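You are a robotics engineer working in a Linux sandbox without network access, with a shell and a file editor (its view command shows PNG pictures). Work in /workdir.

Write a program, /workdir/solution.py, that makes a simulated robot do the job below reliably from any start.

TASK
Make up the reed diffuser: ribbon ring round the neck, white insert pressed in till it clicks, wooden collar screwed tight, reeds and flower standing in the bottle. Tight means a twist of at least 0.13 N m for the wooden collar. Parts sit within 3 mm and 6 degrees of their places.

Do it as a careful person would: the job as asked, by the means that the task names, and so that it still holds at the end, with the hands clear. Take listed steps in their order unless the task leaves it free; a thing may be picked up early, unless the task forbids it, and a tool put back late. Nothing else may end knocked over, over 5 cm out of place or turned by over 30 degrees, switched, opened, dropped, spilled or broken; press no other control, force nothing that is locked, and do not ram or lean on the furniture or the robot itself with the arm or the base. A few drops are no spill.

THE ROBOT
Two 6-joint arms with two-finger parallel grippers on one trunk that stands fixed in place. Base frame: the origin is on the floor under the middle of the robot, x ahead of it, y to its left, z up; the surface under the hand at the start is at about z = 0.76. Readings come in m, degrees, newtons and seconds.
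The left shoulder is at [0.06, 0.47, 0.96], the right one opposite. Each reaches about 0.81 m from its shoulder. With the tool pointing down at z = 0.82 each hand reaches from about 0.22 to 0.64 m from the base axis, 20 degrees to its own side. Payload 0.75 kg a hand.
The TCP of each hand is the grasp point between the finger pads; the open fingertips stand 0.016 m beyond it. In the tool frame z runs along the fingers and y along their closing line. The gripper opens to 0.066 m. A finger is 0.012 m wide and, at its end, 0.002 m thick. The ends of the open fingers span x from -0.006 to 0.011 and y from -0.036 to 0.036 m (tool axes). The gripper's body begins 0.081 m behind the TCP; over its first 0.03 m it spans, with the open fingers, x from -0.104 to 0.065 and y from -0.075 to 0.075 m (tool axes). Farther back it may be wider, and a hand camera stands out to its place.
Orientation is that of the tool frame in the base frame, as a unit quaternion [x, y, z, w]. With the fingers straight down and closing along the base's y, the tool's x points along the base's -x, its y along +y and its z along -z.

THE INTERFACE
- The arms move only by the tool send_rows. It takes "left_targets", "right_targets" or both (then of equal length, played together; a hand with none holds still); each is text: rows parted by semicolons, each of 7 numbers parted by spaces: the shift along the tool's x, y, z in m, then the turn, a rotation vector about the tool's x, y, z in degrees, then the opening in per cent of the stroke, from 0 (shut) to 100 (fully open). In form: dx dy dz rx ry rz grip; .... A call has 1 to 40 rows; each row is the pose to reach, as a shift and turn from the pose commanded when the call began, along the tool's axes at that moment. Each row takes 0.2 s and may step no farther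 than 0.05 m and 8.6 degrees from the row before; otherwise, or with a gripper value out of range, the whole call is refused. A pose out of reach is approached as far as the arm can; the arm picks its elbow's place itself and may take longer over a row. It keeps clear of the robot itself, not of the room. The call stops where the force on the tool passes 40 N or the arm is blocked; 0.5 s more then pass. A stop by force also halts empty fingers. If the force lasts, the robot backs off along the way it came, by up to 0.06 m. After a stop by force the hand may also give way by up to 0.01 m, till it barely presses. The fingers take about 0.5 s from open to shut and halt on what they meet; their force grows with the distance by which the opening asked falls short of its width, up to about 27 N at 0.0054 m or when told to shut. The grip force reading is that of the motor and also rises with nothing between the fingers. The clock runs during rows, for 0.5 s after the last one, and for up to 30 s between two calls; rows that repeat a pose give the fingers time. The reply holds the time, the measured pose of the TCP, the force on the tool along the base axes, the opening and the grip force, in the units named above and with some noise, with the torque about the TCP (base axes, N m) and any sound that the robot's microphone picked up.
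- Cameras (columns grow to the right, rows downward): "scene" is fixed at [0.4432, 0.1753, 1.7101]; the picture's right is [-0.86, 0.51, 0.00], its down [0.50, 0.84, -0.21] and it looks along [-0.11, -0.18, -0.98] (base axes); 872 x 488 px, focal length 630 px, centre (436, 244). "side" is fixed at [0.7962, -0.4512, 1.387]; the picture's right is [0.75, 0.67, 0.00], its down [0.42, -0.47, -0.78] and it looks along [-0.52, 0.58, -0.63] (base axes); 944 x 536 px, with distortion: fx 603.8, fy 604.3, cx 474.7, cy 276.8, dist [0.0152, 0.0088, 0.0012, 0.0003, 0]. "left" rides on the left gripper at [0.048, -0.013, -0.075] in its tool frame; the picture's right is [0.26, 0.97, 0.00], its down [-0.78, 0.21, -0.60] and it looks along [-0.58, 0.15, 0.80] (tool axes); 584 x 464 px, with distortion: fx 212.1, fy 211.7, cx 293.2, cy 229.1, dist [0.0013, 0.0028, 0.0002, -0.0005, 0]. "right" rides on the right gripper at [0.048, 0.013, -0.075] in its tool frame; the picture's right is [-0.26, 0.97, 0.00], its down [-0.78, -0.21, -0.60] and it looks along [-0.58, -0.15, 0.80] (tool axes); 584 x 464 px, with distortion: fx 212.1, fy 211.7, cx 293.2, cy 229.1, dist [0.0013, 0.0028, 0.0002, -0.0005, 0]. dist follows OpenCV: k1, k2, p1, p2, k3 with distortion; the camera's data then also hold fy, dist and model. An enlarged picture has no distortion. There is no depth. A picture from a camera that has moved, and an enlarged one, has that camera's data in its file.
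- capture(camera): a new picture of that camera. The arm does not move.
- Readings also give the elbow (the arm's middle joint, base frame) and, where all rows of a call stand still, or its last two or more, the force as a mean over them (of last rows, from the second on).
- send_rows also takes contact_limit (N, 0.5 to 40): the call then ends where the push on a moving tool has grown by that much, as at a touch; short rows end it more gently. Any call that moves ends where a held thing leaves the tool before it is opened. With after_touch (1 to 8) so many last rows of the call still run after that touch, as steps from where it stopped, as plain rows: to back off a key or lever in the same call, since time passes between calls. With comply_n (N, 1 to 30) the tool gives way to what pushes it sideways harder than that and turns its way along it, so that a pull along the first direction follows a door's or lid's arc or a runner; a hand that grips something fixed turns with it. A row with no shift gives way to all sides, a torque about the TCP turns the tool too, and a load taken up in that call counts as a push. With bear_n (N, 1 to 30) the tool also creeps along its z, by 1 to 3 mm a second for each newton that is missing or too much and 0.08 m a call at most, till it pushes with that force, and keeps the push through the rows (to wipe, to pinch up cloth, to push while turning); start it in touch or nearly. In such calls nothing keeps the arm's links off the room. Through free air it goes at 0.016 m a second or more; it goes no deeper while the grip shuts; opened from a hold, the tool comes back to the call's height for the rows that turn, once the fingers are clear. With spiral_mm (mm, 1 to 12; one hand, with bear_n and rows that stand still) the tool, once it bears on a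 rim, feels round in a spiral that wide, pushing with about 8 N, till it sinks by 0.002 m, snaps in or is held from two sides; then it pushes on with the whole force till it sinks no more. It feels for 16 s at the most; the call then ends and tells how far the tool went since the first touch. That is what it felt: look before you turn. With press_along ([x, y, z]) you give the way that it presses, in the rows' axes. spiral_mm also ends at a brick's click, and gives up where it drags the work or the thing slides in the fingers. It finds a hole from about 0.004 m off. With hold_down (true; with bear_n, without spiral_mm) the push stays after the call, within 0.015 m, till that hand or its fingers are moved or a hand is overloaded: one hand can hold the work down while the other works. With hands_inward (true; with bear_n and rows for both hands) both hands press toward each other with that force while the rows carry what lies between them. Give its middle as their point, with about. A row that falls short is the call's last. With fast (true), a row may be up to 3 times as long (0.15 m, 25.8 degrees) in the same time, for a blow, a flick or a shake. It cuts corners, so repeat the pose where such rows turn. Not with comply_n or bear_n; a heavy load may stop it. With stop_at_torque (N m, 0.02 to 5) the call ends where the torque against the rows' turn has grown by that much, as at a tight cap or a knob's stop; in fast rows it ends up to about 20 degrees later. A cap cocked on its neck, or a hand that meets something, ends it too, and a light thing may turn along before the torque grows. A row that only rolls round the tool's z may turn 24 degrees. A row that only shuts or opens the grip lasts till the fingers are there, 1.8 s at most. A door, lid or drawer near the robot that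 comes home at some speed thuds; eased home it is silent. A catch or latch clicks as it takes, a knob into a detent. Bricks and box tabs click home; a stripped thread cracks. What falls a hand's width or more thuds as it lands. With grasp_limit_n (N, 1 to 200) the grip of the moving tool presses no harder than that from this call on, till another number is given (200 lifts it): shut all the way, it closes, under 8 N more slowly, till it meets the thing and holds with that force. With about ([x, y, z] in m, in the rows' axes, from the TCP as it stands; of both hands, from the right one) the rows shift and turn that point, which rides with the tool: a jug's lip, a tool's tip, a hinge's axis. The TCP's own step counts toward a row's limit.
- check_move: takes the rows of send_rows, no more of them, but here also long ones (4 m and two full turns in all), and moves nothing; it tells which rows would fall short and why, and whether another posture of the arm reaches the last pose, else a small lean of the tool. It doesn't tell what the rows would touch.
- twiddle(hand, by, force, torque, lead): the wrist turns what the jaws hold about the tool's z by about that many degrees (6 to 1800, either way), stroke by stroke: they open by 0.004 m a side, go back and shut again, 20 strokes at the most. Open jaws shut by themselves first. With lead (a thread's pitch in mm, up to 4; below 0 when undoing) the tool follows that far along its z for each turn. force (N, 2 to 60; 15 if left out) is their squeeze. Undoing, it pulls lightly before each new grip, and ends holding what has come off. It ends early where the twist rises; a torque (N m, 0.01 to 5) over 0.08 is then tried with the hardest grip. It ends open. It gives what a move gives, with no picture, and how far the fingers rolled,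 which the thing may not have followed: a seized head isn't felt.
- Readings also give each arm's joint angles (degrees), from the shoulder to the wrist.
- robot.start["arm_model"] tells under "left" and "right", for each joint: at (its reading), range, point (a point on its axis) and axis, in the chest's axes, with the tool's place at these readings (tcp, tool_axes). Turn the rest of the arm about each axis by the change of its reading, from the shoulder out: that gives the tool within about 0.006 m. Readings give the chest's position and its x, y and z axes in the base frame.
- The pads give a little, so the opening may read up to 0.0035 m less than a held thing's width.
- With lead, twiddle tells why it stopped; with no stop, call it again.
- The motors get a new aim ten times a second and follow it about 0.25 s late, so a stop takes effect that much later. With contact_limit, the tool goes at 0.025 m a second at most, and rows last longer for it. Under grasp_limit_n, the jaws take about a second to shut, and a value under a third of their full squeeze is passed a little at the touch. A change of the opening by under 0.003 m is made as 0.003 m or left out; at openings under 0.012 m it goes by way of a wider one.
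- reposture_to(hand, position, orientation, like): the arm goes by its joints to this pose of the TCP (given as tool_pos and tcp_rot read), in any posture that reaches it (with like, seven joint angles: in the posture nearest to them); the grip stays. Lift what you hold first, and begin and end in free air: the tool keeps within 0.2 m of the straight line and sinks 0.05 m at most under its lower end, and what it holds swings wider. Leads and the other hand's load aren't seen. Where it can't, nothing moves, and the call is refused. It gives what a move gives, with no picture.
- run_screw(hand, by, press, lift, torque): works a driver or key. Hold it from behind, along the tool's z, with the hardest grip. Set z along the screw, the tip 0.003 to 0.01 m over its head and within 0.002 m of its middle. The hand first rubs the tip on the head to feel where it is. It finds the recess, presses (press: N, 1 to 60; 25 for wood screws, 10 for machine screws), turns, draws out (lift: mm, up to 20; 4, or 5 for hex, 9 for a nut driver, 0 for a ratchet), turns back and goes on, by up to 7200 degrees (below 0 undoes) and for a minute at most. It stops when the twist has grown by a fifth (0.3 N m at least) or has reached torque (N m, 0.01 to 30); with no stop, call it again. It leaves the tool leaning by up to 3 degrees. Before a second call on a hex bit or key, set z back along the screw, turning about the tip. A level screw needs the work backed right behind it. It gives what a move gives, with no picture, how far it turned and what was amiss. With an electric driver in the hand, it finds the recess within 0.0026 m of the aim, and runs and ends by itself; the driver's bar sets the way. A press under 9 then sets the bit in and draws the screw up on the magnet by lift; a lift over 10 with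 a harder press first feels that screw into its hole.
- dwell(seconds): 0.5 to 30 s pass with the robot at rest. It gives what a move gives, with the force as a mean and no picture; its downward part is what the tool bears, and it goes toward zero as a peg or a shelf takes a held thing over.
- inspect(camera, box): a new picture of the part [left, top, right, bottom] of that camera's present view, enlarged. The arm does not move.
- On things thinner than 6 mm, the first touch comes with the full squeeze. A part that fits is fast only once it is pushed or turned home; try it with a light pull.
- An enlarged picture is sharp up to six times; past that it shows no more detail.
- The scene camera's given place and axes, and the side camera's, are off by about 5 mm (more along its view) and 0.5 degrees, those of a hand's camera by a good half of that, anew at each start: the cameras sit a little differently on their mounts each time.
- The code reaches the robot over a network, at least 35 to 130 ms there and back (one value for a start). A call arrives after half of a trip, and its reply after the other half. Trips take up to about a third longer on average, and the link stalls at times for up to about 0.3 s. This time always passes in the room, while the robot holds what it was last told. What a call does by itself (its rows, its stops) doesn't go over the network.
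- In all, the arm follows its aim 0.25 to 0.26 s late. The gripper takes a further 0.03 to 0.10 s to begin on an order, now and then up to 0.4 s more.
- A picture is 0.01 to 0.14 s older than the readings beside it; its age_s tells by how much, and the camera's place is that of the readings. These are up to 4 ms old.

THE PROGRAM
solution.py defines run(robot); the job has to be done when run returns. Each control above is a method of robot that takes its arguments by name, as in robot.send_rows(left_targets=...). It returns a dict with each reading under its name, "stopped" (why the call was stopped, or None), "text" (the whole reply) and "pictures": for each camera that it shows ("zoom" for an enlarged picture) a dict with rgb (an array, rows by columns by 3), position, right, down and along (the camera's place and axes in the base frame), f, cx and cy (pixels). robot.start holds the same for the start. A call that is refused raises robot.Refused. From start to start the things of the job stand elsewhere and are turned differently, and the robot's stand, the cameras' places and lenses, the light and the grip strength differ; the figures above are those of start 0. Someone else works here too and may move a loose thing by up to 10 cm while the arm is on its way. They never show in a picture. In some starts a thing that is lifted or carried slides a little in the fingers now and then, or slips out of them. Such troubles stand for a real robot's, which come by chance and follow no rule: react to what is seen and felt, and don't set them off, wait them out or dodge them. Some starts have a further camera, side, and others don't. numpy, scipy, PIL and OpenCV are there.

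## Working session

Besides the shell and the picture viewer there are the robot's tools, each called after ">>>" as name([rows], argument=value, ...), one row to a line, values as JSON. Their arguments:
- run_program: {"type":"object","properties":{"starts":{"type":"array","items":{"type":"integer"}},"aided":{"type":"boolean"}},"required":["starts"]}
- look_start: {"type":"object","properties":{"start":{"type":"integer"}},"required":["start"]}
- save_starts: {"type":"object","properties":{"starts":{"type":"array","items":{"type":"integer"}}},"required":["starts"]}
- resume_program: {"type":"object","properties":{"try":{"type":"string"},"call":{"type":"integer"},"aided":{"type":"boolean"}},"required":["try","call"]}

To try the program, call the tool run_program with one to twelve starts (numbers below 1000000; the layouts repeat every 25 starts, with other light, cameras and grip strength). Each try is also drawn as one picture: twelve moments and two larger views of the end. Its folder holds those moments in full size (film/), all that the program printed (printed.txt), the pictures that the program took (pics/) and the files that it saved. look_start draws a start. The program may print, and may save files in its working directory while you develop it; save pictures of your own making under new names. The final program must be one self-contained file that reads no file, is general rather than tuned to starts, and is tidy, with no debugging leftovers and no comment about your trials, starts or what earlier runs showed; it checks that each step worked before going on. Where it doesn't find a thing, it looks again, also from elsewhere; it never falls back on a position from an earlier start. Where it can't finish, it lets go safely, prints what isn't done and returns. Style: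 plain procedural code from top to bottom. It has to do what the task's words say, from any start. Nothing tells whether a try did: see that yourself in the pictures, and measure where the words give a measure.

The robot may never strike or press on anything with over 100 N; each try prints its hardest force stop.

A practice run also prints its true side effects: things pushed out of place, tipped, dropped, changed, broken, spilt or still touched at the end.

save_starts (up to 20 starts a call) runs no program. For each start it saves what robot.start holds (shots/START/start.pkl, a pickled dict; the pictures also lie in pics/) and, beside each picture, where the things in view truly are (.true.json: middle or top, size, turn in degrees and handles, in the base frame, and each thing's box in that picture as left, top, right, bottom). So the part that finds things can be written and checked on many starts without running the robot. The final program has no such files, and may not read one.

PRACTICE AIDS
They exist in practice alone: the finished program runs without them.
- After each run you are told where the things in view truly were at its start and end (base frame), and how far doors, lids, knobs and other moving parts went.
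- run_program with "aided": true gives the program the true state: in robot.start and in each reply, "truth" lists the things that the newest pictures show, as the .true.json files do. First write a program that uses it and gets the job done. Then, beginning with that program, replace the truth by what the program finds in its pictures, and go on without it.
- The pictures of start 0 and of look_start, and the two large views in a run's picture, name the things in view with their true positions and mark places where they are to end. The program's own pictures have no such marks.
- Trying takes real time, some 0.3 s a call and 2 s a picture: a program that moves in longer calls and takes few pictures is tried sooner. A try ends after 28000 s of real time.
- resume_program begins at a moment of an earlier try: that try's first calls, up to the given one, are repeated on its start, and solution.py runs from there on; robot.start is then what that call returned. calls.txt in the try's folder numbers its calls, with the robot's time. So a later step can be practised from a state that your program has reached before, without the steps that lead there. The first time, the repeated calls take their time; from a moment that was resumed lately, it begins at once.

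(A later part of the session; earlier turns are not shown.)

```bash
cd /workdir && cat src/p6_parts.py
```

```text
# ---------------------------------------------------------------- taking and setting down the round parts

# How each part is held: its width, the grip force, the height on it where the pads' middle line
# crosses its axis, and the height of the fingers' lowest corner.
GRASP = {"ring": Record(width=0.040, force=12, height=0.007, floor=0.002),
         "insert": Record(width=0.026, force=200, height=0.012, floor=0.0072),
         "collar": Record(width=0.039, force=200, height=0.016, floor=0.006),
         "bottle": Record(width=0.026, force=200, height=0.111, floor=0.103)}
BEARINGS = np.arange(0, 360, 15.0)
# The tool's leans and rolls for taking a part, from the best to the worst.
LEANS = [(0, 0), (10, 0), (10, 180), (20, 0), (20, 180), (30, 180), (40, 180), (50, 180), (30, 0), (40, 0), (50, 0)]


def grip_point(name, lean):
    """The point of the tool that goes to a part's axis."""
    grasp, lean = GRASP[name], np.radians(lean)
    return (FINGERTIP - (grasp.height - grasp.floor - 0.006 * np.sin(lean)) / np.cos(lean)) * Z


def bottle_parts(cell):
    return ("bottle", *cell.fitted)


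def merits(cell, arm, point, place, axes, hand, but=(), spare=0.03):
    """For each way to turn the tool: the posture that has its point at place, and from 0 to 1 how well it suits."""
    joints = joints_for(arm, place - axes @ point, axes)
    merit = np.minimum(range_left(joints) / 6, range_left(joints + 10 * RAISE) / 2)
    avoid = obstacles(cell, arm, but, other=False)
    for rise in (0, 3, 6, 9):
        able = merit > 0
        gap = clearance(arm, joints[able] + rise * RAISE, hand, avoid, spare)
        merit[able] = np.minimum(merit[able], (gap - 0.002) / 0.016)
    return joints, np.minimum(merit, 1)


def awkwardness(joints):
    """How much a posture counts against a plan: a twisted wrist does, and so does a stretched arm, which is unsteady."""
    return 0.0015 * np.abs(joints[..., 3]) + 0.0005 * np.abs(joints[..., 5]) + 0.01 * np.maximum(50 - joints[..., 2], 0)


def best_pose(cell, arm, point, place, axes, hand, but=(), allowed=True, cost=0.0, like=None):
    """The best of the ways to turn the tool, or after trouble one of the good ones. Its score is below 0 if none will do.

    With like, the wrist stays within a quarter turn or so of that posture's.
    """
    joints, merit = merits(cell, arm, point, place, axes, hand, but)
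    if like is not None:
        merit[np.abs(joints - like)[:, 3:].max(axis=1) > 100] = 0
    score = np.where((merit > 0) & allowed, 1 + merit - awkwardness(joints) - cost, -9)
    best = np.argmax(score + cell.variety * cell.random.random(len(score)))
    return Record(arm=arm, point=point, axes=axes[best], joints=joints[best], score=score[best])


def best_plan(plans):
    return max((plan for plan in plans if plan and plan.score > 0), key=lambda plan: plan.score, default=None)


def waist_bearings(arm, place):
    """Bearings of the tool at which its fingers close about the way that the waist moves them, and what each one's offset costs."""
    offsets = np.r_[-24:25:6, 156:205:6]
    return heading(place - arm.shoulder) + offsets, 0.01 * np.minimum(np.abs(offsets), np.abs(offsets - 180))


def plan_carry(cell, thing, goal):
    """The best hand, lean and opening to take a part and to hold it over a goal; None if no hand can do both.

    Work at the bottle's neck takes an almost upright tool, whose camera sees both the part and the bottle.
    """
    name, grasp, plans, to_neck = thing.name, GRASP[thing.name], [], goal[2] > TABLE + 0.05
    but = (name,) + bottle_parts(cell) * bool(to_neck or name == "bottle")
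    for room, cost in ((0.022, 0), (0.013, 0.35)):
        opening = min(grasp.width + room, STROKE)
        for rank, (lean, roll) in enumerate(LEANS[:(2 if name == "insert" else 4) if to_neck else None]):
            if any(plan.score > 1.6 - cost for plan in plans):
                break
            axes, point, hand = tool_axes(BEARINGS, lean, roll), grip_point(name, lean), hand_beads(opening)
            beside_bow = np.abs(axes[:, :, 1] @ thing.axes[:, 1]) < 0.3 if name == "ring" else True
            for arm in cell.arms:
                plan = best_pose(cell, arm, point, thing.place + grasp.height * Z, axes, hand,
                                 bottle_parts(cell) if name == "bottle" else (name,), beside_bow)
                if plan.score > 0:
                    there = tool_axes(waist_bearings(arm, goal)[0][2:7], lean, roll) if name == "insert" and to_neck else axes
                    like = plan.joints if name == "bottle" else None
                    plan.score = min(plan.score, best_pose(cell, arm, point, goal + grasp.height * Z, there, hand, but, like=like).score)
                    plan.score, plan.opening = plan.score - 0.04 * rank - cost, opening
                    plans.append(plan)
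    return best_plan(plans)


def go_over(cell, arm, joints, height):
    """Bring a hand to stand some height over a posture, with the other arm out of the way."""
    park(cell, other_arm(cell, arm))
    travel(cell, arm, raised(arm, joints, height))


def look_at_part(cell, arm, name, within, must_show=True):
    """Measure a part on the table with a hand's camera, and check that it is within a distance of its mapped place.

    If it shows clearly nowhere, as in the hand's shadow, a fainter match at that very place will do.
    """
    thing, views = cell.things[name], []
    for spare, radius in ((0.04, 0.012), (0.5, 0.12)):
        views.append(look(cell, arm, along(thing, [0, STACK[name][-1][2]]), spare))
        found = locate(cell, views[-1], name, thing.place, radius)
        if found:
            set_thing(cell, on_table(views[-1], found))
            break
    else:
        found = refit(cell, views[0], thing, others_than(cell, name), reach=0.003, lean=1.0)
        if found.match > 0.5 and norm(on_table(views[0], found).place - thing.place) < 0.004:
            set_thing(cell, on_table(views[0], found))
        elif must_show:
            raise RuntimeError(f"the {name} isn't where it was")
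    dbg("   seen", name, np.round((cell.things[name].place - thing.place)[:2] * 1000, 1), round(found.match, 2))  #DBG
    if norm(cell.things[name].place - thing.place) > within:
        raise RuntimeError(f"the {name} isn't where it was")


def holding(arm):
    if arm.load.name in BARE:
        return 0.0003 < arm.opening < 0.006
    return -0.006 < arm.opening - GRASP[arm.load.name].width < 0.004


def close_on(cell, name, plan, force):
    """Come down on a part, a little lower after each miss, and grasp it across its middle, where it isn't squeezed out."""
    arm, grasp = plan.arm, GRASP[name]
    aim = pinch = along(cell.things[name], grasp.height - min(0.001 * arm.misses, 0.003, grasp.floor))
    for _ in range(4):
        line_up(cell, arm, plan.point, aim, plan.axes, 0.0012)
        if lower(cell, arm, plan.point, pinch[2], 0.0012) > 0.004:
            raise RuntimeError(f"the hand doesn't get down to the {name}")
        miss = pinch - point_now(arm, plan.point)
        dbg("   at grasp", -miss * 1000, round(miss @ unit(np.cross(Z, plan.axes[:, 1])) * 1000, 1))  #DBG
        if abs(miss @ unit(np.cross(Z, plan.axes[:, 1]))) < 0.0025:
            break
        aim = aim + 0.5 * miss * [1, 1, 0]
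        lift(cell, arm, 0.025)
    else:
        raise RuntimeError(f"the fingers don't come to the middle of the {name}")
    set_grip(cell, arm, 0, force)
    hold(arm, cell.things[name])
    for key in bottle_parts(cell) if name == "bottle" else [name]:
        cell.things.pop(key, None)
    arm.load.place[1] -= along(arm.load, grasp.height)[1]
    dbg("   opening", arm.opening)  #DBG
    arm.misses = 0 if holding(arm) else arm.misses + 1
    if arm.misses:
        raise RuntimeError(f"the hand missed the {name}")


def take(cell, name, plan):
    """Grasp a part that stands on the table, and lift it."""
    arm, grasp = plan.arm, GRASP[name]
    dbg("take", name, arm.side, np.round(plan.joints), round(angle_between(plan.axes[:, 2], -Z)), round(plan.score, 2))  #DBG
    set_grip(cell, arm, plan.opening)
    go_over(cell, arm, plan.joints, 0.06)
    look_at_part(cell, arm, name, 0.01)
    line_up(cell, arm, plan.point, along(cell.things[name], grasp.height), plan.axes, 0.003)
    lower(cell, arm, plan.point, TABLE + grasp.height + 0.03, 0.004)
    look_at_part(cell, arm, name, 0.005)
    close_on(cell, name, plan, grasp.force)
    lift_clear(cell, arm, 0.025 if name == "bottle" else 0.05)


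def upright(arm, bearings=BEARINGS):
    """The ways to turn a tool so that its load stands upright."""
    return turn(2, bearings) @ turn(1, 180) @ swing(arm.load.axes[:, 2], -Z)


def release(cell, arm, width):
    set_grip(cell, arm, width)
    thing, arm.load = carried(arm), None
    set_thing(cell, thing)


def free_spots(cell, thing):
    """Places on bare cloth with room round them for a thing, nearest first."""
    grid = table_grid((0.19, -0.31), (0.63, 0.31))
    own = norm(grid[..., :2] - thing.place[:2]) < (0.05 if thing.name in cell.things else 0)
    masks = level_masks(look(cell), grid, TABLE)
    edges = np.hypot(*np.gradient(cv2.GaussianBlur(masks.light, (0, 0), 1.3)))
    printed = (edges > max(0.017, 4 * np.median(edges))) & ~own
    bare = (band(np.maximum(masks.cloth, own), 0, 0.042) > 0.9) & (band(printed.astype(np.float32), 0, 0.028) < 0.02)
    spots = grid[::13, ::13][bare[::13, ::13]] + TABLE * Z
    others = thing_beads([other for key, other in cell.things.items() if key != thing.name])
    spots = spots[(norm(spots[:, None, :2] - others[:, :2]) - others[:, 3]).min(axis=1) > 0.045]
    return spots[np.argsort(norm(spots - thing.place))]


def plan_set_down(cell, arm, place, allowed=True):
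    hand = hand_beads(min(GRASP[arm.load.name].width + 0.022, STROKE))
    return best_pose(cell, arm, arm.load.place, place, upright(arm), hand, allowed=allowed,
                     like=arm.aim if arm.load.name == "bottle" else None)


def set_down(cell, arm, place, onward=None):
    """Stand the part in a hand on the table; the ring if possible with its bow clear of the fingers that take it onward."""
    name, plan = arm.load.name, plan_set_down(cell, arm, place)
    if onward and name == "ring":
        turned = plan_set_down(cell, arm, place, np.abs(upright(arm) @ arm.load.axes[:, 1] @ onward.axes[:, 1]) < 0.2)
        plan = turned if turned.score > 1.1 else plan
    if plan.score < 0:
        raise RuntimeError(f"the hand can't put the {name} down")
    travel(cell, arm, raised(arm, plan.joints, 0.03), margin=0.015, pace=0.5 if name == "bottle" else 1.0)
    line_up(cell, arm, arm.load.place, place, plan.axes, 0.004, skew=1.0)
    lower(cell, arm, arm.load.place, TABLE - 0.002)
    release(cell, arm, GRASP[name].width + 0.022)
    set_thing(cell, Record(name=name, place=place, axes=turn(2, heading(cell.things[name].axes[:, 0]))))
    lift(cell, arm, 0.05)
    look_at_part(cell, arm, name, 0.015)


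def put_aside(cell, arm):
    """Stand the part in a hand on a free place of the table."""
    for place in free_spots(cell, carried(arm)):
        if plan_set_down(cell, arm, place).score > 1.5:
            return set_down(cell, arm, place)


def relay(cell, name, goal, score, hops=2):
    """Move a part to a place from which it is easier to carry to a goal, in a second hop if need be. Gives whether it was moved."""
    for arm in cell.arms:
        park(cell, arm)
    thing, ways, beyond = cell.things[name], [], []
    spots = free_spots(cell, thing)
    shoulders = [min((arm.shoulder for arm in cell.arms), key=lambda shoulder: norm(shoulder - end)) for end in (thing.place, goal)]
    spots = spots[np.argsort(np.maximum(norm(spots - shoulders[0]), norm(spots - shoulders[1])))]
    for place in np.vstack([spots[:40], spots[40::5]]):
        onward = plan_carry(cell, Record(name=name, place=place, axes=thing.axes), goal)
        first = onward and plan_carry(cell, thing, place)
        if first:
            ways.append(Record(place=place, first=first, onward=onward, score=min(first.score, onward.score)))
            if ways[-1].score > 1.5:
                break
        elif onward and onward.score > 1.5:
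            beyond.append(place)
    way = best_plan(ways)
    if hops > 1 and beyond and max(score, way.score if way else 0) < 1.1 and relay(cell, name, beyond[0], 1.0, 1):
        return relay(cell, name, goal, 0, 1)
    if way is None or way.score < score + 0.1:
        return False
    take(cell, name, way.first)
    measure_load(cell, way.first.arm)
    set_down(cell, way.first.arm, way.place, way.onward)
    return True


def holder_of(cell, name):
    return next((arm for arm in cell.arms if arm.load and arm.load.name == name), None)


def settle_fit(cell, view, found):
    """Fit a part whose lean is known only roughly."""
    for reach, lean in ((0.004, 8.0), (0.001, 4.0)):
        found = refit(cell, view, found, reach=reach, slack=(0.004,) * 3, lean=lean,
                      edges_of=shaded_outline if found.name == "insert" else outline)
    return found


def fit_swung(cell, view, thing, pivot, axis):
    """Fit a part that may have swung about an axis through a pivot."""
    best = None
    for degrees in (0, 12, -12, 24, -24, 36, -36):
        swung = spin(np.radians(degrees) * axis)
        found = settle_fit(cell, view, Record(name=thing.name, place=pivot + swung @ (thing.place - pivot), axes=swung @ thing.axes))
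        if best is None or found.match > best.match + 0.03:
            best = found
        if best.match > 0.8:
            break
    dbg("   swung", thing.name, round(best.match, 2), np.round((best.place - thing.place) * 1000, 1), np.round(best.axes[:2, 2] * 57.3, 1))  #DBG
    dbg_compare(best)  #DBG
    return best


def fit_load(cell, arm):
    thing, grasp = carried(arm), GRASP[arm.load.name]
    pinch = along(thing, grasp.height)
    return fit_swung(cell, look(cell, arm, pinch, 0.012 + 0.5 * grasp.width), thing, pinch, tool_pose(arm)[1][:, 1])


def measure_load(cell, arm):
    """See how a hand holds its part, which may have slid or swung between the fingers."""
    found = fit_load(cell, arm)
    if not holding(arm) or found.match < GOOD_MATCH[found.name] - 0.1:
        raise RuntimeError(f"the {found.name} has slipped in the fingers")
    hold(arm, found)


def measure_bottle(cell, arm):
    """Measure the bottle closely, from a hand that is over it. Gives the place of its mouth.

    One view may misjudge how far away the glass is, so the height is kept near that of the views before.
    """
    bottle, screens, best = cell.things["bottle"], others_than(cell, "bottle"), None
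    view = look(cell, arm, bottle.place + [0.06 * Z, (MOUTH + 0.01) * Z], 0.03)
    for shift in np.vstack([0 * Z, circle(0.0022, 0, 6)]):
        found = Record(name="bottle", place=bottle.place + shift, axes=bottle.axes)
        for reach, slack in ((0.002, (0.002, 0.002, 0.001)), (0.0007, (0.002,) * 3)):
            found = refit(cell, view, found, screens, reach=reach, slack=slack, lean=0.3, edges_of=rim_outline)
        if best is None or found.match > best.match:
            best = found
        if best.match > 0.75:
            break
    dbg("   bottle", round(best.match, 2))  #DBG
    dbg_compare(best)  #DBG
    if not best.good:
        raise RuntimeError("the bottle isn't where it was")
    set_thing(cell, on_table(view, best))
    mouth = along(best, MOUTH)
    arm.mouths = [seen for seen in arm.mouths if norm(seen - mouth) < 0.02] + [mouth]
    excess, sight = mouth[2] - np.median(arm.mouths, axis=0)[2], mouth - view.eye
    return mouth - sight / sight[2] * (excess - np.clip(excess, -0.0007, 0.0007))


def measure_on_neck(cell, arm, name):
    """The pose of a part that sits about upright on the bottle, as the hand over it sees it, and how far above its seat."""
    look_at_part(cell, arm, "bottle", 0.015, must_show=False)  # From above, the part may hide most of the glass.
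    bottle = cell.things["bottle"]
    seat, best = along(bottle, SEAT[name]), None
    view = look(cell, arm, seat + STACK[name][-1][2] / 2 * Z, 0.035)
    neck = [Record(name="neck", place=bottle.place, axes=np.eye(3))] * (name == "ring")
    for rise in (0, 0.005):
        found = seek(cell, view, Record(name=name, place=seat + rise * Z, axes=np.eye(3)), 0.004, neck,
                     slack=(0.002,) * 3, lean=0.5 if name == "ring" else 3.0)
        if best is None or found.match > best.match + 0.05:
            best = found
    best.rise = (best.place - seat)[2]
    best.good = best.match > GOOD_MATCH[name] - 0.15 and norm((best.place - seat)[:2]) < 0.006
    dbg("   on neck", name, round(best.match, 2), np.round((best.place - seat) * 1000, 1), np.round(best.axes[:2, 2] * 57.3, 1))  #DBG
    return best


def sits_on_neck(cell, arm, name):
    """Whether a part sits level and low on the bottle. If it does, it counts as fitted."""
    cell.things.pop(name, None)
    found = measure_on_neck(cell, arm, name)
    dbg_true(name)  #DBG
    if found.good and found.rise < 0.008 and angle_between(found.axes[:, 2], Z) < 8:
        cell.fitted.append(name)
        set_thing(cell, cell.things["bottle"])
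    return name in cell.fitted


def fit_cocked(cell, arm, name, before=None):
    """The pose of a part that hangs askew on the bottle's rim, near the one it was seen in before if there is one."""
    mouth = along(cell.things["bottle"], MOUTH)
    view = look(cell, arm, mouth, 0.04)
    guesses = [Record(name=name, place=mouth + shift - 0.005 * axes[:, 2], axes=axes)
               for axes in (turn(2, np.arange(0, 360, 45))[:, None] @ turn(1, [15, 35])).reshape(-1, 3, 3)
               for shift in np.vstack([0 * Z, circle(0.004, 0, 3)])]
    found = max((settle_fit(cell, view, guess) for guess in ([before] if before else guesses)), key=lambda found: found.match)
    dbg("   cocked", round(found.match, 2), np.round((found.place - mouth) * 1000, 1), np.round(found.axes[:2, 2] * 57.3, 1))  #DBG
    if found.match < GOOD_MATCH[name] + 0.05 or angle_between(found.axes[:, 2], Z) < 7:
        raise RuntimeError(f"the {name} isn't to be seen")
    return face_bow(view, found) if name == "ring" else found


def draw_off(cell, arm, axis):
    """Lift a part that is askew off the bottle, at first along its own axis, lest its low side hook the neck.

    Unless the bottle is then seen on the table, it has come along and is put back.
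    """
    place, axes = tool_pose(arm)
    advance(cell, arm, 0 * Z, place + 0.012 * axis, axes)
    lift(cell, arm, 0.04)
    try:
        look_at_part(cell, arm, "bottle", 0.02)
    except RuntimeError:
        lower(cell, arm, 0 * Z, place[2])
        set_grip(cell, arm, arm.opening + 0.02)
        arm.load = None
        raise


def pull_off(cell, arm, name):
    """Take a part that hangs askew off the bottle, closing the fingers along the line on which it is level."""
    found, grasp = fit_cocked(cell, arm, name), GRASP[name]
    axes = np.vstack([tool_axes(np.arange(0, 360, 7.5), lean) for lean in (0, 10, 20)])
    over_rim = along(found, grasp.height)[2] - TABLE - MOUTH - 0.002
    point = (FINGERTIP - (np.clip(over_rim, 0.003, 0.007) if name == "insert" else 0.007)) * Z
    level = np.abs(axes[:, :, 1] @ unit(found.axes[:, 2] * [1, 1, 0])) < 0.2
    plan = best_plan(best_pose(cell, each, point, along(found, grasp.height), axes, hand_beads(grasp.width + 0.02),
                               bottle_parts(cell), level) for each in cell.arms)
    if plan is None:
        raise RuntimeError(f"no hand gets at the {name} on the bottle")
    set_grip(cell, plan.arm, grasp.width + 0.02)
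    go_over(cell, plan.arm, plan.joints, 0.045)
    found = fit_cocked(cell, plan.arm, name, found if plan.arm is arm else None)
    line_up(cell, plan.arm, point, along(found, grasp.height), plan.axes, 0.0012)
    cell.things[name] = fit_cocked(cell, plan.arm, name, found)
    close_on(cell, name, plan, 5)
    set_grip(cell, plan.arm, 0, 12)
    draw_off(cell, plan.arm, found.axes[:, 2] if name == "ring" else Z)


def plan_over_neck(cell, arm, axes, opening, cost=0.0):
    """The best of some ways to hold a part over the bottle. If none will do, the part is put down, to be taken anew."""
    name, mouth = arm.load.name, along(cell.things["bottle"], MOUTH)
    plan = best_pose(cell, arm, arm.load.place, mouth, axes, hand_beads(opening), bottle_parts(cell), angle_between(axes[..., 2], -Z) < 33, cost)
    if plan.score < 0:
        put_aside(cell, arm)
        raise RuntimeError(f"the hand can't hold the {name} over the bottle")
    return plan


def enter_neck(cell, arm, offset):
    """Line a ring or collar up with the bottle's mouth and lower it a little over the rim.

    Gives the place of the mouth.
    """
    plan = plan_over_neck(cell, arm, upright(arm), STROKE)
    go_over(cell, arm, plan.joints, 0.055)
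    look_at_part(cell, arm, "bottle", 0.015)
    for above, tolerance in ((0.025, 0.002), (0.007, 0.0012), (0.0025, 0.0012), (-0.0055, 0.0007)):
        if above > 0:
            mouth = measure_bottle(cell, arm)
        if above > 0.005:
            measure_load(cell, arm)
        axes = swing(plan.axes @ arm.load.axes[:, 2], Z) @ plan.axes
        line_up(cell, arm, arm.load.place, mouth + offset, axes, tolerance, skew=1.5 if above > 0.005 else 3)
        if above < 0:
            shift_aim(cell, arm, arm.load.place, mouth[2] + above + 0.001 - carried(arm).place[2])
        lower(cell, arm, arm.load.place, mouth[2] + above, 0.002 if above > 0 else 0.001)
    return mouth


def caught_on_rim(cell, arm, mouth):
    """The axis of a part that has entered the neck, if one side has stayed on the rim; else None. In doubt it goes deeper."""
    for doubt in (0.0025, 0.0048):
        thought, found = carried(arm), fit_load(cell, arm)
        swung = norm((thought.axes[:, 2] - found.axes[:, 2])[:2])
        depth = mouth[2] - thought.place[2] - 0.015 * swung - max((found.place - thought.place)[2] - 0.001, 0)
        dbg("   entered", np.round((thought.place - mouth) * 1000, 1), round(depth * 1000, 1))  #DBG
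        if depth > 0.0048:
            return None
        if depth < doubt:
            return found.axes[:, 2]
        lower(cell, arm, arm.load.place, min(mouth[2] - 0.009, thought.place[2] - 0.003), 0.001)


def slip_over_neck(cell, arm, height):
    """Lower the ring or the collar over the bottle's neck to a height, and let go."""
    # A lowered hand creeps toward its shoulder, so it aims a little beyond the neck.
    name, offset = arm.load.name, 0.0005 * unit((cell.things["bottle"].place - arm.shoulder) * [1, 1, 0])
    for _ in range(4):
        mouth = enter_neck(cell, arm, offset)
        axis = caught_on_rim(cell, arm, mouth)
        if axis is None:
            break
        offset = offset - 0.001 * axis * [1, 1, 0] / max(norm(axis[:2]), 0.1)
        draw_off(cell, arm, axis)
        measure_load(cell, arm)
    if axis is not None or lower(cell, arm, arm.load.place, mouth[2] - MOUTH + height) > 0.005:
        raise RuntimeError(f"the {name} doesn't go over the neck")
    release(cell, arm, GRASP[name].width + 0.02)
    lift(cell, arm, 0.06)
```

```bash
cd /workdir && cat src/p9b_job.py; cat dev/plansim.py; cat build.sh
```

```text
# ---------------------------------------------------------------- the job

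def make_way(cell, name, goal):
    """Move the loose neighbour that most keeps the hands from a part."""
    things, eases = cell.things, {}
    for key in [None] + [key for key in ("collar", "insert", "flower", "bottle") if key in things and key not in [name] + cell.fitted]:
        cell.things = {other: things[other] for other in things if other not in (bottle_parts(cell) if key == "bottle" else [key])}
        eases[key] = ease_of_taking(cell, [name]) + 0.5 * bool(plan_carry(cell, things[name], goal)) + 0.3 * (key is None)
    cell.things, key = things, max(eases, key=eases.get)
    if key == "flower":
        shift_stick(cell, key)
    elif key == "bottle":
        move_bottle(cell, 0.3, 0.05)
    elif key:
        relay(cell, key, goal, 0)


def fetch(cell, name):
    """Get a part into a hand that can hold it over the bottle, by way of the other hand if need be."""
    def plan_now():
        return plan_carry(cell, cell.things[name], along(cell.things["bottle"], MOUTH))

    place_bottle(cell, 0)
    if ease_of_taking(cell, [name]) < 1.15 or cell.variety > 0.15:
        make_way(cell, name, along(cell.things["bottle"], MOUTH))
    plan = plan_now()
    if plan is None or plan.score < 1.15:
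        relay(cell, name, along(cell.things["bottle"], MOUTH), plan.score if plan else 0)
        plan = plan_now()
    if plan is None:
        raise RuntimeError(f"no hand can bring the {name} to the bottle")
    take(cell, name, plan)


def hover_over_bottle(cell):
    """Bring a hand to look down on the bottle's neck."""
    mouth = along(cell.things["bottle"], MOUTH)
    axes = np.vstack([tool_axes(BEARINGS, *lean) for lean in LEANS[:4]])
    plan = best_plan(best_pose(cell, arm, 0 * Z, mouth, axes, hand_beads(STROKE), bottle_parts(cell)) for arm in cell.arms)
    if plan is None:
        raise RuntimeError("no hand gets over the bottle")
    set_grip(cell, plan.arm, STROKE)
    go_over(cell, plan.arm, plan.joints, 0.055)
    return plan.arm


def fit_part(cell, name):
    """Put a round part on the bottle and check it there. One that is neither held nor on the table may be there already."""
    if name in cell.things:
        fetch(cell, name)
    elif holder_of(cell, name) is None:
        arm = hover_over_bottle(cell)
        if sits_on_neck(cell, arm, name):
            return
        pull_off(cell, arm, name)
    arm = holder_of(cell, name)
    measure_load(cell, arm)
    if name == "insert":
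        set_into_bore(cell, arm)
    else:
        slip_over_neck(cell, arm, SHOULDER + 0.002 if name == "ring" else 0.1085)
    if not sits_on_neck(cell, arm, name):
        raise RuntimeError(f"the {name} doesn't sit right on the bottle")


def loose(cell, name):
    return sum(thing.name == name for key, thing in cell.things.items() if key not in cell.fitted) + bool(holder_of(cell, name))


def put_reeds(cell):
    """Stand the reeds in the bottle, till the block is seen to be empty and none is left on the table."""
    while True:
        if not loose(cell, "reed"):
            search(cell, ["block"])
        if not loose(cell, "reed") and cell.fitted.count("reeds") < cell.reeds:
            search(cell, ["reed"])
        if not loose(cell, "reed"):
            return
        put_stick(cell, "reed")


def put_flower(cell):
    if not loose(cell, "flower") and search(cell, ["flower"]):
        raise RuntimeError("the flower isn't to be seen")
    put_stick(cell, "flower")


def back_off(cell, arm):
    """Get a hand clear of its work. It keeps a part that it still holds, but puts the bottle down."""
    if arm.load and not holding(arm):
        if arm.load.name in BARE:
            let_stick_go(cell, arm)
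        arm.load = None
    if arm.load and arm.load.name == "bottle":
        lower(cell, arm, arm.load.place, TABLE - 0.002)
        release(cell, arm, STROKE)
    if arm.load is None:
        set_grip(cell, arm, arm.opening + 0.02)
    lowest = placed(hand_beads(arm.opening, arm.load), *tool_pose(arm))[:, 2].min()
    height = TABLE + (OVER_STICKS if "reeds" in cell.fitted else 0.15) - lowest
    if height > 0:
        lift(cell, arm, height)
    park(cell, arm)


def put_down(cell, arm):
    (lay_down if arm.load.name in BARE else put_aside)(cell, arm)


def recover(cell, afresh):
    """After trouble, clear the hands and find out where everything is now. To start afresh, what is held is put down."""
    for arm in sorted(cell.arms, key=lambda arm: -arm.read_place[2]):
        back_off(cell, arm)
    cell.things.pop("reed", None)
    names = [name for name in ("bottle", "ring", "insert", "collar", "block", "flower") if name not in cell.fitted]
    if "bottle" in search(cell, [name for name in names if not holder_of(cell, name)]):
        raise RuntimeError("the bottle isn't to be seen")
    for arm in cell.arms:
        if afresh and arm.load:
            put_down(cell, arm)


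def persist(cell, step, *arguments):
    """Try a step, and again after each trouble, till ten tries have brought it no farther. Gives whether it was done."""
    troubles = []
    while troubles.count(len(cell.fitted)) < 10:
        attempt = troubles.count(len(cell.fitted))
        cell.variety = min(0.1 * attempt, 0.3)
        try:
            if attempt:
                recover(cell, afresh=attempt % 3 == 2)
            step(cell, *arguments)
            return True
        except (RuntimeError, cell.robot.Refused) as trouble:
            print(f"Trouble: {trouble}.")
            troubles.append(len(cell.fitted))
            dbg("TROUBLE", trouble)  #DBG
            dbg_trouble(cell)  #DBG
    return False


def let_go(cell):
    """Put down what the hands still hold, and take them away."""
    for arm in sorted(cell.arms, key=lambda arm: -arm.read_place[2]):
        try:
            back_off(cell, arm)
            if arm.load:
                put_down(cell, arm)
            park(cell, arm)
        except (RuntimeError, cell.robot.Refused) as trouble:
            print(f"Trouble: {trouble}.")


STEPS = [("finding the things", get_ready), ("making room round the bottle", place_bottle),
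         ("the ring", fit_part, "ring"), ("the insert", fit_part, "insert"), ("pressing the insert in", press_insert),
         ("keeping room round the bottle", place_bottle), ("the collar", fit_part, "collar"), ("tightening the collar", screw_collar),
         ("the reeds", put_reeds), ("the flower", put_flower)]


def run(robot):
    cell = make_cell(robot)
    left = list(STEPS)
    while left and persist(cell, *left[0][1:]):
        left.pop(0)
    let_go(cell)
    undone = [step[0] for step in left]
    if not left and cell.fitted.count("reeds") < cell.reeds:
        undone.append("a reed that was lost from sight and wasn't seen to go into the bottle")
    print("Not done: " + ", ".join(undone) + "." if undone else "The diffuser is made up.")
# offline planning harness: python dev/plansim.py first last  (seed -> layout seed%20)
import os; os.environ['OMP_NUM_THREADS']=os.environ['OPENBLAS_NUM_THREADS']='1'
exec(open('/workdir/dev/tools.py').read())
import time, traceback
cv2.setNumThreads(1)
for n in 'dbg_true dbg_compare dbg_stick dbg_trouble dbg_where dbg_look dbg_fit'.split(): globals()[n]=lambda *a:None
LOG=[]
def paint(im,v,B,val,grow=0):
    for p,b in zip(project(v,B[:,:3]),B): cv2.circle(im,tuple(np.round(p).astype(int)),int((b[3]+grow)*v.focal[0]/norm(b[:3]-v.eye)+1),val,-1)
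def backdrop(s,cell):
    d=[d for d in sorted(glob.glob('/workdir/runs/0[67]*_start*'),reverse=True) if int(d.split('start')[1])%25==s and glob.glob(d+'/cell_s1_*')][0]
    v=load([v for v in views(d.split('/')[-1]) if v.cam=='scene'][0]); m=np.zeros(v.image.shape[:2],'u1')
    paint(m,v,thing_beads([t for k,t in cell.things.items() if k!='bag'])[:-1],255,0.018)
    v.image=cv2.inpaint(np.clip(v.image*170,0,255).astype('u1'),m,9,cv2.INPAINT_TELEA).astype('f4')/170
    v.image=np.where(m[...,None]>0,cv2.GaussianBlur(v.image,(0,0),5),v.image)
    return v
def look(cell,*a):
    v=Record(**vars(cell.back)); v.image=v.image.copy()
    paint(v.image,v,thing_beads([t for k,t in cell.things.items() if k!='bag'])[:-1],(0.4,0.2,0.1)); return v
def put(arm,q): arm.aim=arm.joints=np.array(q,float); arm.read_place,arm.read_axes=links(arm,arm.joints)[2:]
def send(cell,arm,path,**o):
    put(arm,path[-1]); arm.opening=arm.grip/100*STROKE; return {'stopped':None}
def anchor(cell,arm): arm.adrift=False
def holding(arm): return True
def look_at_part(*a,**k): pass
_adv=advance
def advance(cell,arm,*a): LOG.append("slant"); _adv(cell,arm,*a)
look_at_stick=measure_load=draw_reed=look_at_part
def search(cell,names):
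    for a in cell.arms: park(cell,a)
    for n in names:
        if n in BARE and n in cell.things:
            t=cell.things[n]; d=unit(t.axes[:,2]*[1,1,0]); p=np.r_[t.place[:2],TABLE+0.002]; cell.things[n]=stick_at(n,p,p+0.2*d+0.017*Z*(n=='flower'))
    return []
def mover(cell,name):
    if name in cell.move and name in cell.things:
        cell.move.remove(name); t=cell.things[name]; rest=thing_beads([o for k,o in cell.things.items() if k!=name and k not in cell.fitted and not (name=='block' and isinstance(k,int))])
        for _ in range(200):
            p=t.place+turn(2,cell.rng.uniform(0,360))[:,0]*cell.rng.uniform(0.04,0.1); n=Record(**{**vars(t),'place':p}); B=thing_beads([n])[:-1]
            if (norm(B[:,None,:2]-rest[:,:2])-B[:,3:]-rest[:,3]).min()>0.012 and sample(cell.cloth,((B[:,:2]-table_grid()[0,0,:2])[:,::-1]/GRID)).min()>0.8 and max(norm((p-a.shoulder)[:2]) for a in cell.arms[:1]+cell.arms[1:])<0.95 and p[0]<0.58 and abs(p[1])<0.32:
                set_thing(cell,n); LOG.append('(%s>%.2f,%.2f)'%(name,*p[:2])); return
_take,_ts,_ld=take,take_stick,lay_down
def take(cell,name,plan): LOG.append('T%s%s%d:%.1f'%(name[:2],plan.arm.side[0].upper(),angle_between(plan.axes[:,2],-Z)+.5,plan.score)); _take(cell,name,plan)
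def take_stick(cell,plan): LOG.append('T%s%s:%.1f'%(str(plan.key)[:2],plan.arm.side[0].upper(),plan.score)); _ts(cell,plan)
def done(cell,arm,name):
    arm.load=None; cell.fitted.append(name); set_thing(cell,cell.things['bottle']); set_grip(cell,arm,0.05)
def slip_over_neck(cell,arm,h):
    p=plan_over_neck(cell,arm,upright(arm),STROKE); go_over(cell,arm,p.joints,0.055); done(cell,arm,arm.load.name)
def set_into_bore(cell,arm):
    p=plan_tilt(cell,arm); go_over(cell,arm,p.joints,0.055); done(cell,arm,'insert')
def sits_on_neck(*a): return True
def press_insert(cell):
    place_bottle(cell,0)
    top=along(cell.things['insert'],0.0127)
    p=best_plan(best_pose(cell, arm, FINGERTIP*Z, top, tool_axes(BEARINGS, l), hand_beads(0.017), bottle_parts(cell),cost=0.1*l) for arm in cell.arms for l in (0,4,8))
    if p is None: raise RuntimeError('no press')
    LOG.append('P%d:%.1f'%(angle_between(p.axes[:,2],-Z)+.5,p.score)); go_over(cell,p.arm,p.joints,0.045)
def screw_collar(cell):
    p=plan_screwing(cell,cell.things['bottle'].place)
    if p is None: raise RuntimeError('no screw')
    LOG.append('S%.1f'%p.score); h=p.holder; set_grip(cell,h.arm,STROKE); go_over(cell,h.arm,h.before,0.14-h.height); put(h.arm,h.joints); set_grip(cell,h.arm,0.047)
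    set_grip(cell,p.arm,0.054); travel(cell,p.arm,raised(p.arm,p.joints,0.05),margin=0.015); park(cell,p.arm); set_grip(cell,h.arm,STROKE); lift(cell,h.arm,0.165-h.height); park(cell,h.arm)
def stand_in_bottle(cell,arm):
    name,watcher,hole=arm.load.name,other_arm(cell,arm),along(cell.things['bottle'],IN_HOLE); plan=plan_entry(cell,arm,arm.load)
    if plan.score<0: raise RuntimeError('no entry')
    park(cell,watcher); set_grip(cell,watcher,STROKE); travel(cell,arm,landing(arm,plan.joints,arm.load.place,TABLE+OVER_STICKS+0.02))
    centres,radii=arm_beads(arm,plan.joints+np.array([[-9],[0],[10]])*RAISE,hand_beads(0.01))
    for q in vantages(cell,watcher,line(hole,hole+0.22*Z,12),beads(centres.reshape(-1,3),np.tile(radii,3))): travel(cell,watcher,q,margin=0.04)
    done(cell,arm,'reeds' if name=='reed' else name); park(cell,watcher)
def simulate(seed,upto=99):
    cell=truth_cell(seed%20); cell.back=backdrop(seed%20,cell); cell.robot=Record(Refused=KeyboardInterrupt); rng=cell.rng=np.random.default_rng(seed); LOG.clear()
    cell.cloth=cv2.blur(level_masks(cell.back,table_grid(),TABLE).cloth,(9,9)); cell.reeds=3
    off=np.r_[rng.normal(0,0.003,2),0]
    for t in cell.things.values(): t.place=t.place+off
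    for a in cell.arms: put(a,a.joints)
    cell.move=list(rng.choice(['bottle','ring','insert','collar','flower','block'],2,replace=False,p=[.3,.15,.2,.15,.15,.05])); when=rng.choice([1,1,1,2,3,4,8])
    for k,(t,f,*a) in enumerate(STEPS):
        if k==0: continue
        if k>upto: return cell
        if k==when: mover(cell,'bottle')
        mover(cell,{2:'ring',3:'insert',6:'collar',8:'block',9:'flower'}.get(k))
        if not persist(cell,globals()[f.__name__],*a): LOG.append('FAILED '+t); break
    return cell
if __name__=='__main__' and len(sys.argv)>1:
    _print=print
    def print(s):
        if not LOG or LOG[-1]!='['+s[9:-1]+']': LOG.append('['+s[9:-1]+']')
    for seed in (range(int(sys.argv[1]),int(sys.argv[2])) if sys.argv[1]!='-' else map(int,sys.argv[2:])):
        t=time.process_time()
        try: simulate(seed)
        except Exception: LOG.append('CRASH '+traceback.format_exc()[-600:])
        _print(seed,'%ds'%(time.process_time()-t),' '.join(LOG),flush=True)
#!/bin/bash
# build.sh            -> full debug build;  build.sh x1 [cell.pkl] -> experiment dev/x1.py (optionally resumed from a saved cell); build.sh final
cd /workdir; if [ -n "$2" ] && [ ! -f "$2" ]; then echo NO SUCH CELL; exit 1; fi
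if [ "$1" = final ]; then cat src/p*.py | grep -v '#DBG' > solution.py; exit; fi
cat src/p*.py dev/dbg.py > solution.py
if [ -n "$1" ] && [ "$1" != - ]; then cat dev/$1.py >> solution.py; fi
python - "$2" >> solution.py <<'PY'
import sys,base64,zlib,pickle,re
f=sys.argv[1]
if f:
    c=pickle.load(open(f,'rb'))
    import numpy as np
    for p in c.cameras.values(): p['rgb']=np.zeros_like(p['rgb'])
    print('_CELL=%r'%base64.b64encode(zlib.compress(pickle.dumps(c)))); print('_ST.calls=%s'%re.findall(r'_(\d+)\.pkl',f)[0])
else: print('_CELL=None')
print('''
def run(robot):
    import base64,zlib,traceback
    robot=dbg_wrap(robot)
    if _CELL: cell=_pk.loads(zlib.decompress(base64.b64decode(_CELL))); cell.robot=robot; vars(cell).update({k:v for k,v in _NEW.items() if k not in vars(cell)})
    else: cell=make_cell(robot)
    try: job(cell)
    except Exception: dbg(traceback.format_exc()); print(traceback.format_exc()[-300:])
    dbg_end()''')
PY
```

```bash
cd /workdir && cat src/p8_collar.py | sed -n 1,140p; cat v/t17.py
```

```text
# ---------------------------------------------------------------- the collar

HOLD_POINT, SCREW_HEIGHT = 0.005 * Z, 0.126
# Side grasps on the bottle's body, with the camera on top: the tool's lean, and the height of the grasp.
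HOLDS = [(70, 0.081), (65, 0.070), (60, 0.058), (55, 0.046)]


def hold_plans(cell, arm, place):
    """The ways in which an arm can hold a bottle that stands at a place, best first.

    The hand comes down short of the bottle and goes in from the side, so that no finger lands on the ring's bow.
    """
    lean, height, bearing = np.array([grasp + (bearing,) for grasp in HOLDS for bearing in np.arange(0, 360, 6)]).T
    axes, hand, short = tool_axes(bearing, lean, 180), hand_beads(STROKE), 0.01 * Z - 0.04 * turn(2, bearing)[..., 0]
    joints, before = [joints_for(arm, place + height[:, None] * Z + shift - axes @ HOLD_POINT, axes) for shift in (0, short)]
    avoid = obstacles(cell, arm, bottle_parts(cell), other=False)
    bottle = placed(np.vstack([SHAPES["bottle"], beads(line(0.1 * Z, 0.122 * Z, 3), 0.021)]), place, np.eye(3))
    merit = np.minimum(np.minimum(range_left(joints), range_left(before)) / 6, 1)
    for postures in [joints] + [before + rise * RAISE for rise in (0, 3, 6, 9)]:
        able = merit > 0
        room, own = [clearance(arm, postures[able], hand, shape, table=False) for shape in (avoid, bottle)]
        merit[able] = np.min([merit[able], (room - 0.004) / 0.016, (own - 0.001) / 0.004], axis=0)
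    return [Record(arm=arm, axes=axes[k], height=height[k], joints=joints[k], before=before[k], short=short[k], merit=merit[k])
            for k in np.argsort(0.1 * np.nan_to_num(awkwardness(joints)) - merit) if merit[k] > 0]


def plan_screwing(cell, place):
    """How one hand can turn the collar of a bottle at a place while the other holds it; None if they can't."""
    hand, best = hand_beads(0.049), None
    for arm in cell.arms:
        axes = tool_axes(BEARINGS, 0)
        joints, merit = merits(cell, arm, 0 * Z, place + SCREW_HEIGHT * Z, axes, hand, bottle_parts(cell))
        order = np.argsort(joints[:, 5] * arm.mirror[5])
        joints, merit, axes = joints[order], merit[order], axes[order]
        for holder in hold_plans(cell, other_arm(cell, arm), place)[:24] if merit.max() > 0 else ():
            centres, radii = arm_beads(holder.arm, holder.joints[None], hand_beads(0.047))
            gaps = clearance(arm, joints - 0.4 * RAISE, hand, np.c_[centres[0], radii], table=False)
            both = np.minimum(merit, (gaps - 0.001) / 0.006)
            for steps in (4, 6, 8):
                windows = np.lib.stride_tricks.sliding_window_view(both, steps + 1).min(axis=1)
                k = np.argmax(windows)
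                score = min(windows[k], holder.merit)
                if score > 0 and (best is None or score + 0.02 * steps > best.score):
                    best = Record(arm=arm, holder=holder, joints=joints[k], axes=axes[k], stroke=15 * steps, score=score + 0.02 * steps)
    return best


def low_way_is_clear(cell, carry, place):
    """Whether the bottle can be carried straight to a place, just above the table."""
    shift = place - cell.things["bottle"].place
    way = placed(SHAPES["bottle"], cell.things["bottle"].place + 0.03 * Z, np.eye(3))[None] + line(0 * shift, shift, 12)[3:, None] @ np.eye(3, 4)
    way, avoid = way.reshape(-1, 1, 4), obstacles(cell, carry.arm, bottle_parts(cell), other=False)
    return np.min(norm(way[..., :3] - avoid[:, :3]) - way[..., 3] - avoid[:, 3]) > 0.012


def ease_of_taking(cell, names):
    """How well a hand gets at the worst placed of some parts, from 0 to 1.5."""
    plans = [plan_carry(cell, cell.things[name], cell.things[name].place) for name in names if name in cell.things]
    return min([plan.score if plan else 0 for plan in plans] + [1.5])


def move_bottle(cell, least, distance=0.0):
    """Carry the bottle by its neck to a place that suits the screwing better than least, and leaves room at the other parts.

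    Gives whether there is such a place.
    """
    bottle, options, easiest = cell.things["bottle"], [], 0
    for place in free_spots(cell, bottle):
        there = norm(place - bottle.place) > distance and plan_screwing(cell, place)
        carry = there and there.score > least and plan_carry(cell, bottle, place)
        if carry and low_way_is_clear(cell, carry, place):
            set_thing(cell, Record(name="bottle", place=place, axes=bottle.axes))
            ease = ease_of_taking(cell, [name for name in HOLE if name not in cell.fitted])
            set_thing(cell, bottle)
            options.append((min(there.score, 0.9) + min(carry.score, 1.5) + ease - 2 * norm(place - bottle.place), len(options), carry, place))
            easiest = max(easiest, ease)
            if len(options) >= (8 if easiest > 1.2 else 30):
                break
    if options:
        _, _, carry, place = max(options)
        dbg("   moving the bottle", np.round(place - bottle.place, 3))  #DBG
        take(cell, "bottle", carry)
        set_down(cell, carry.arm, place)
        dbg_true("bottle")  #DBG
    return bool(options)


def place_bottle(cell, least=0.5):
    """Move the bottle if it stands where one hand can't well hold it while the other turns the collar."""
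    here = plan_screwing(cell, cell.things["bottle"].place)
    dbg("place", here and round(here.score, 2))  #DBG
    if here is None and not move_bottle(cell, 0):
        raise RuntimeError("there is no place to hold the bottle")
    if here and here.score < least:
        move_bottle(cell, here.score + 0.15)


def hold_bottle(cell, holder):
    """Take hold of the bottle's body from the side."""
    arm, bottle = holder.arm, cell.things["bottle"]
    set_grip(cell, arm, STROKE)
    go_over(cell, arm, holder.before, 0.14 - holder.height)
    collar = Record(name="collar", place=cell.things["collar"].place + 0.005 * Z, axes=np.eye(3))
    found = seek(cell, look(cell, arm, along(collar, 0.012), 0.05), collar, 0.008, slack=(0.006,) * 3, lean=1.0)
    dbg("   side view", round(found.match, 2), np.round((found.place - cell.things["collar"].place) * 1000, 1))  #DBG
    if found.match < 0.45 or norm((found.place - bottle.place)[:2]) > 0.012:
        raise RuntimeError("the bottle isn't where it was")
    place = np.r_[found.place[:2], TABLE + holder.height]
    line_up(cell, arm, HOLD_POINT, place + holder.short, holder.axes, 0.003, skew=1.0)
    if lower(cell, arm, HOLD_POINT, (place + holder.short)[2], 0.003) > 0.008:
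        raise RuntimeError("the hand doesn't get down to the bottle")
    advance(cell, arm, HOLD_POINT, place + 0.003 * Z, holder.axes)
    set_grip(cell, arm, 0)
    dbg("   hold", arm.opening, np.round((point_now(arm, HOLD_POINT) - place) * 1000, 1), round(tool_pose(arm)[1][2, 1] * 57.3, 1))  #DBG
    if not 0.042 < arm.opening < 0.051:
        raise RuntimeError("the hand missed the bottle")


def roll(cell, arm, degrees, step=15):
    """Turn the tool about its z with the last joint alone. Gives the twist against that, in N m."""
    goal = arm.aim + np.eye(6)[5] * degrees * arm.mirror[5]
    reply = send(cell, arm, list(line(arm.aim, goal, int(abs(degrees) / step + 1.99))[1:]))
    if reply["stopped"]:
        raise RuntimeError(f"the {arm.side} hand was {reply['stopped']}")
    return reply[arm.side + "_wrist_torque"][2]


def turn_till_tight(cell, arm, stroke_angle):
    """Turn the collar stroke by stroke, till the twist rises well over what is asked for, and does so again in a new grip."""
    twists, stalled = [0.04] * 3, False
    for _ in range(1200 // stroke_angle):
        set_grip(cell, arm, 0)
        if abs(arm.opening - GRASP["collar"].width + 0.001) > 0.004:
            raise RuntimeError("the hand missed the collar")
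        turned, firm, rise = 0, 0, twists[-1] - 0.04
        while turned < stroke_angle:
            step = 3 if rise > 0.06 or firm else 10
            twists.append(roll(cell, arm, step))
import sys; seed,upto,name=int(sys.argv[1]),int(sys.argv[2]),sys.argv[3]; sys.argv=sys.argv[:1]
exec(open('/workdir/dev/plansim.py').read())
_p=persist
def persist(cell,f,*a):
    if a and a[0]==name or f.__name__==name: raise SystemExit(cell)
    return _p(cell,f,*a)
try: simulate(seed)
except SystemExit as e: cell=e.code
print(LOG); print({k:np.round(t.place[:2],3) for k,t in cell.things.items()})
v=look(cell); im=np.clip(v.image[:,:,::-1]*190,0,255).astype('u1').copy(); thing=cell.things[name]
for p in project(v,free_spots(cell,thing)): cv2.circle(im,tuple(np.round(p).astype(int)),2,(0,0,255),-1)
cv2.imwrite('/workdir/v/a.png',im[:,330:780])
g=GRASP[name]
for arm in cell.arms:
  for lean,roll in LEANS+[(60,180),(70,180)]:
    j,m=merits(cell,arm,grip_point(name,lean),thing.place+g.height*Z,tool_axes(BEARINGS,lean,roll),hand_beads(g.width+0.012),(name,))
    r=range_left(j)>0
    if r.any(): print(arm.side,lean,roll,r.sum(),np.round(m[r].max(),2))
```

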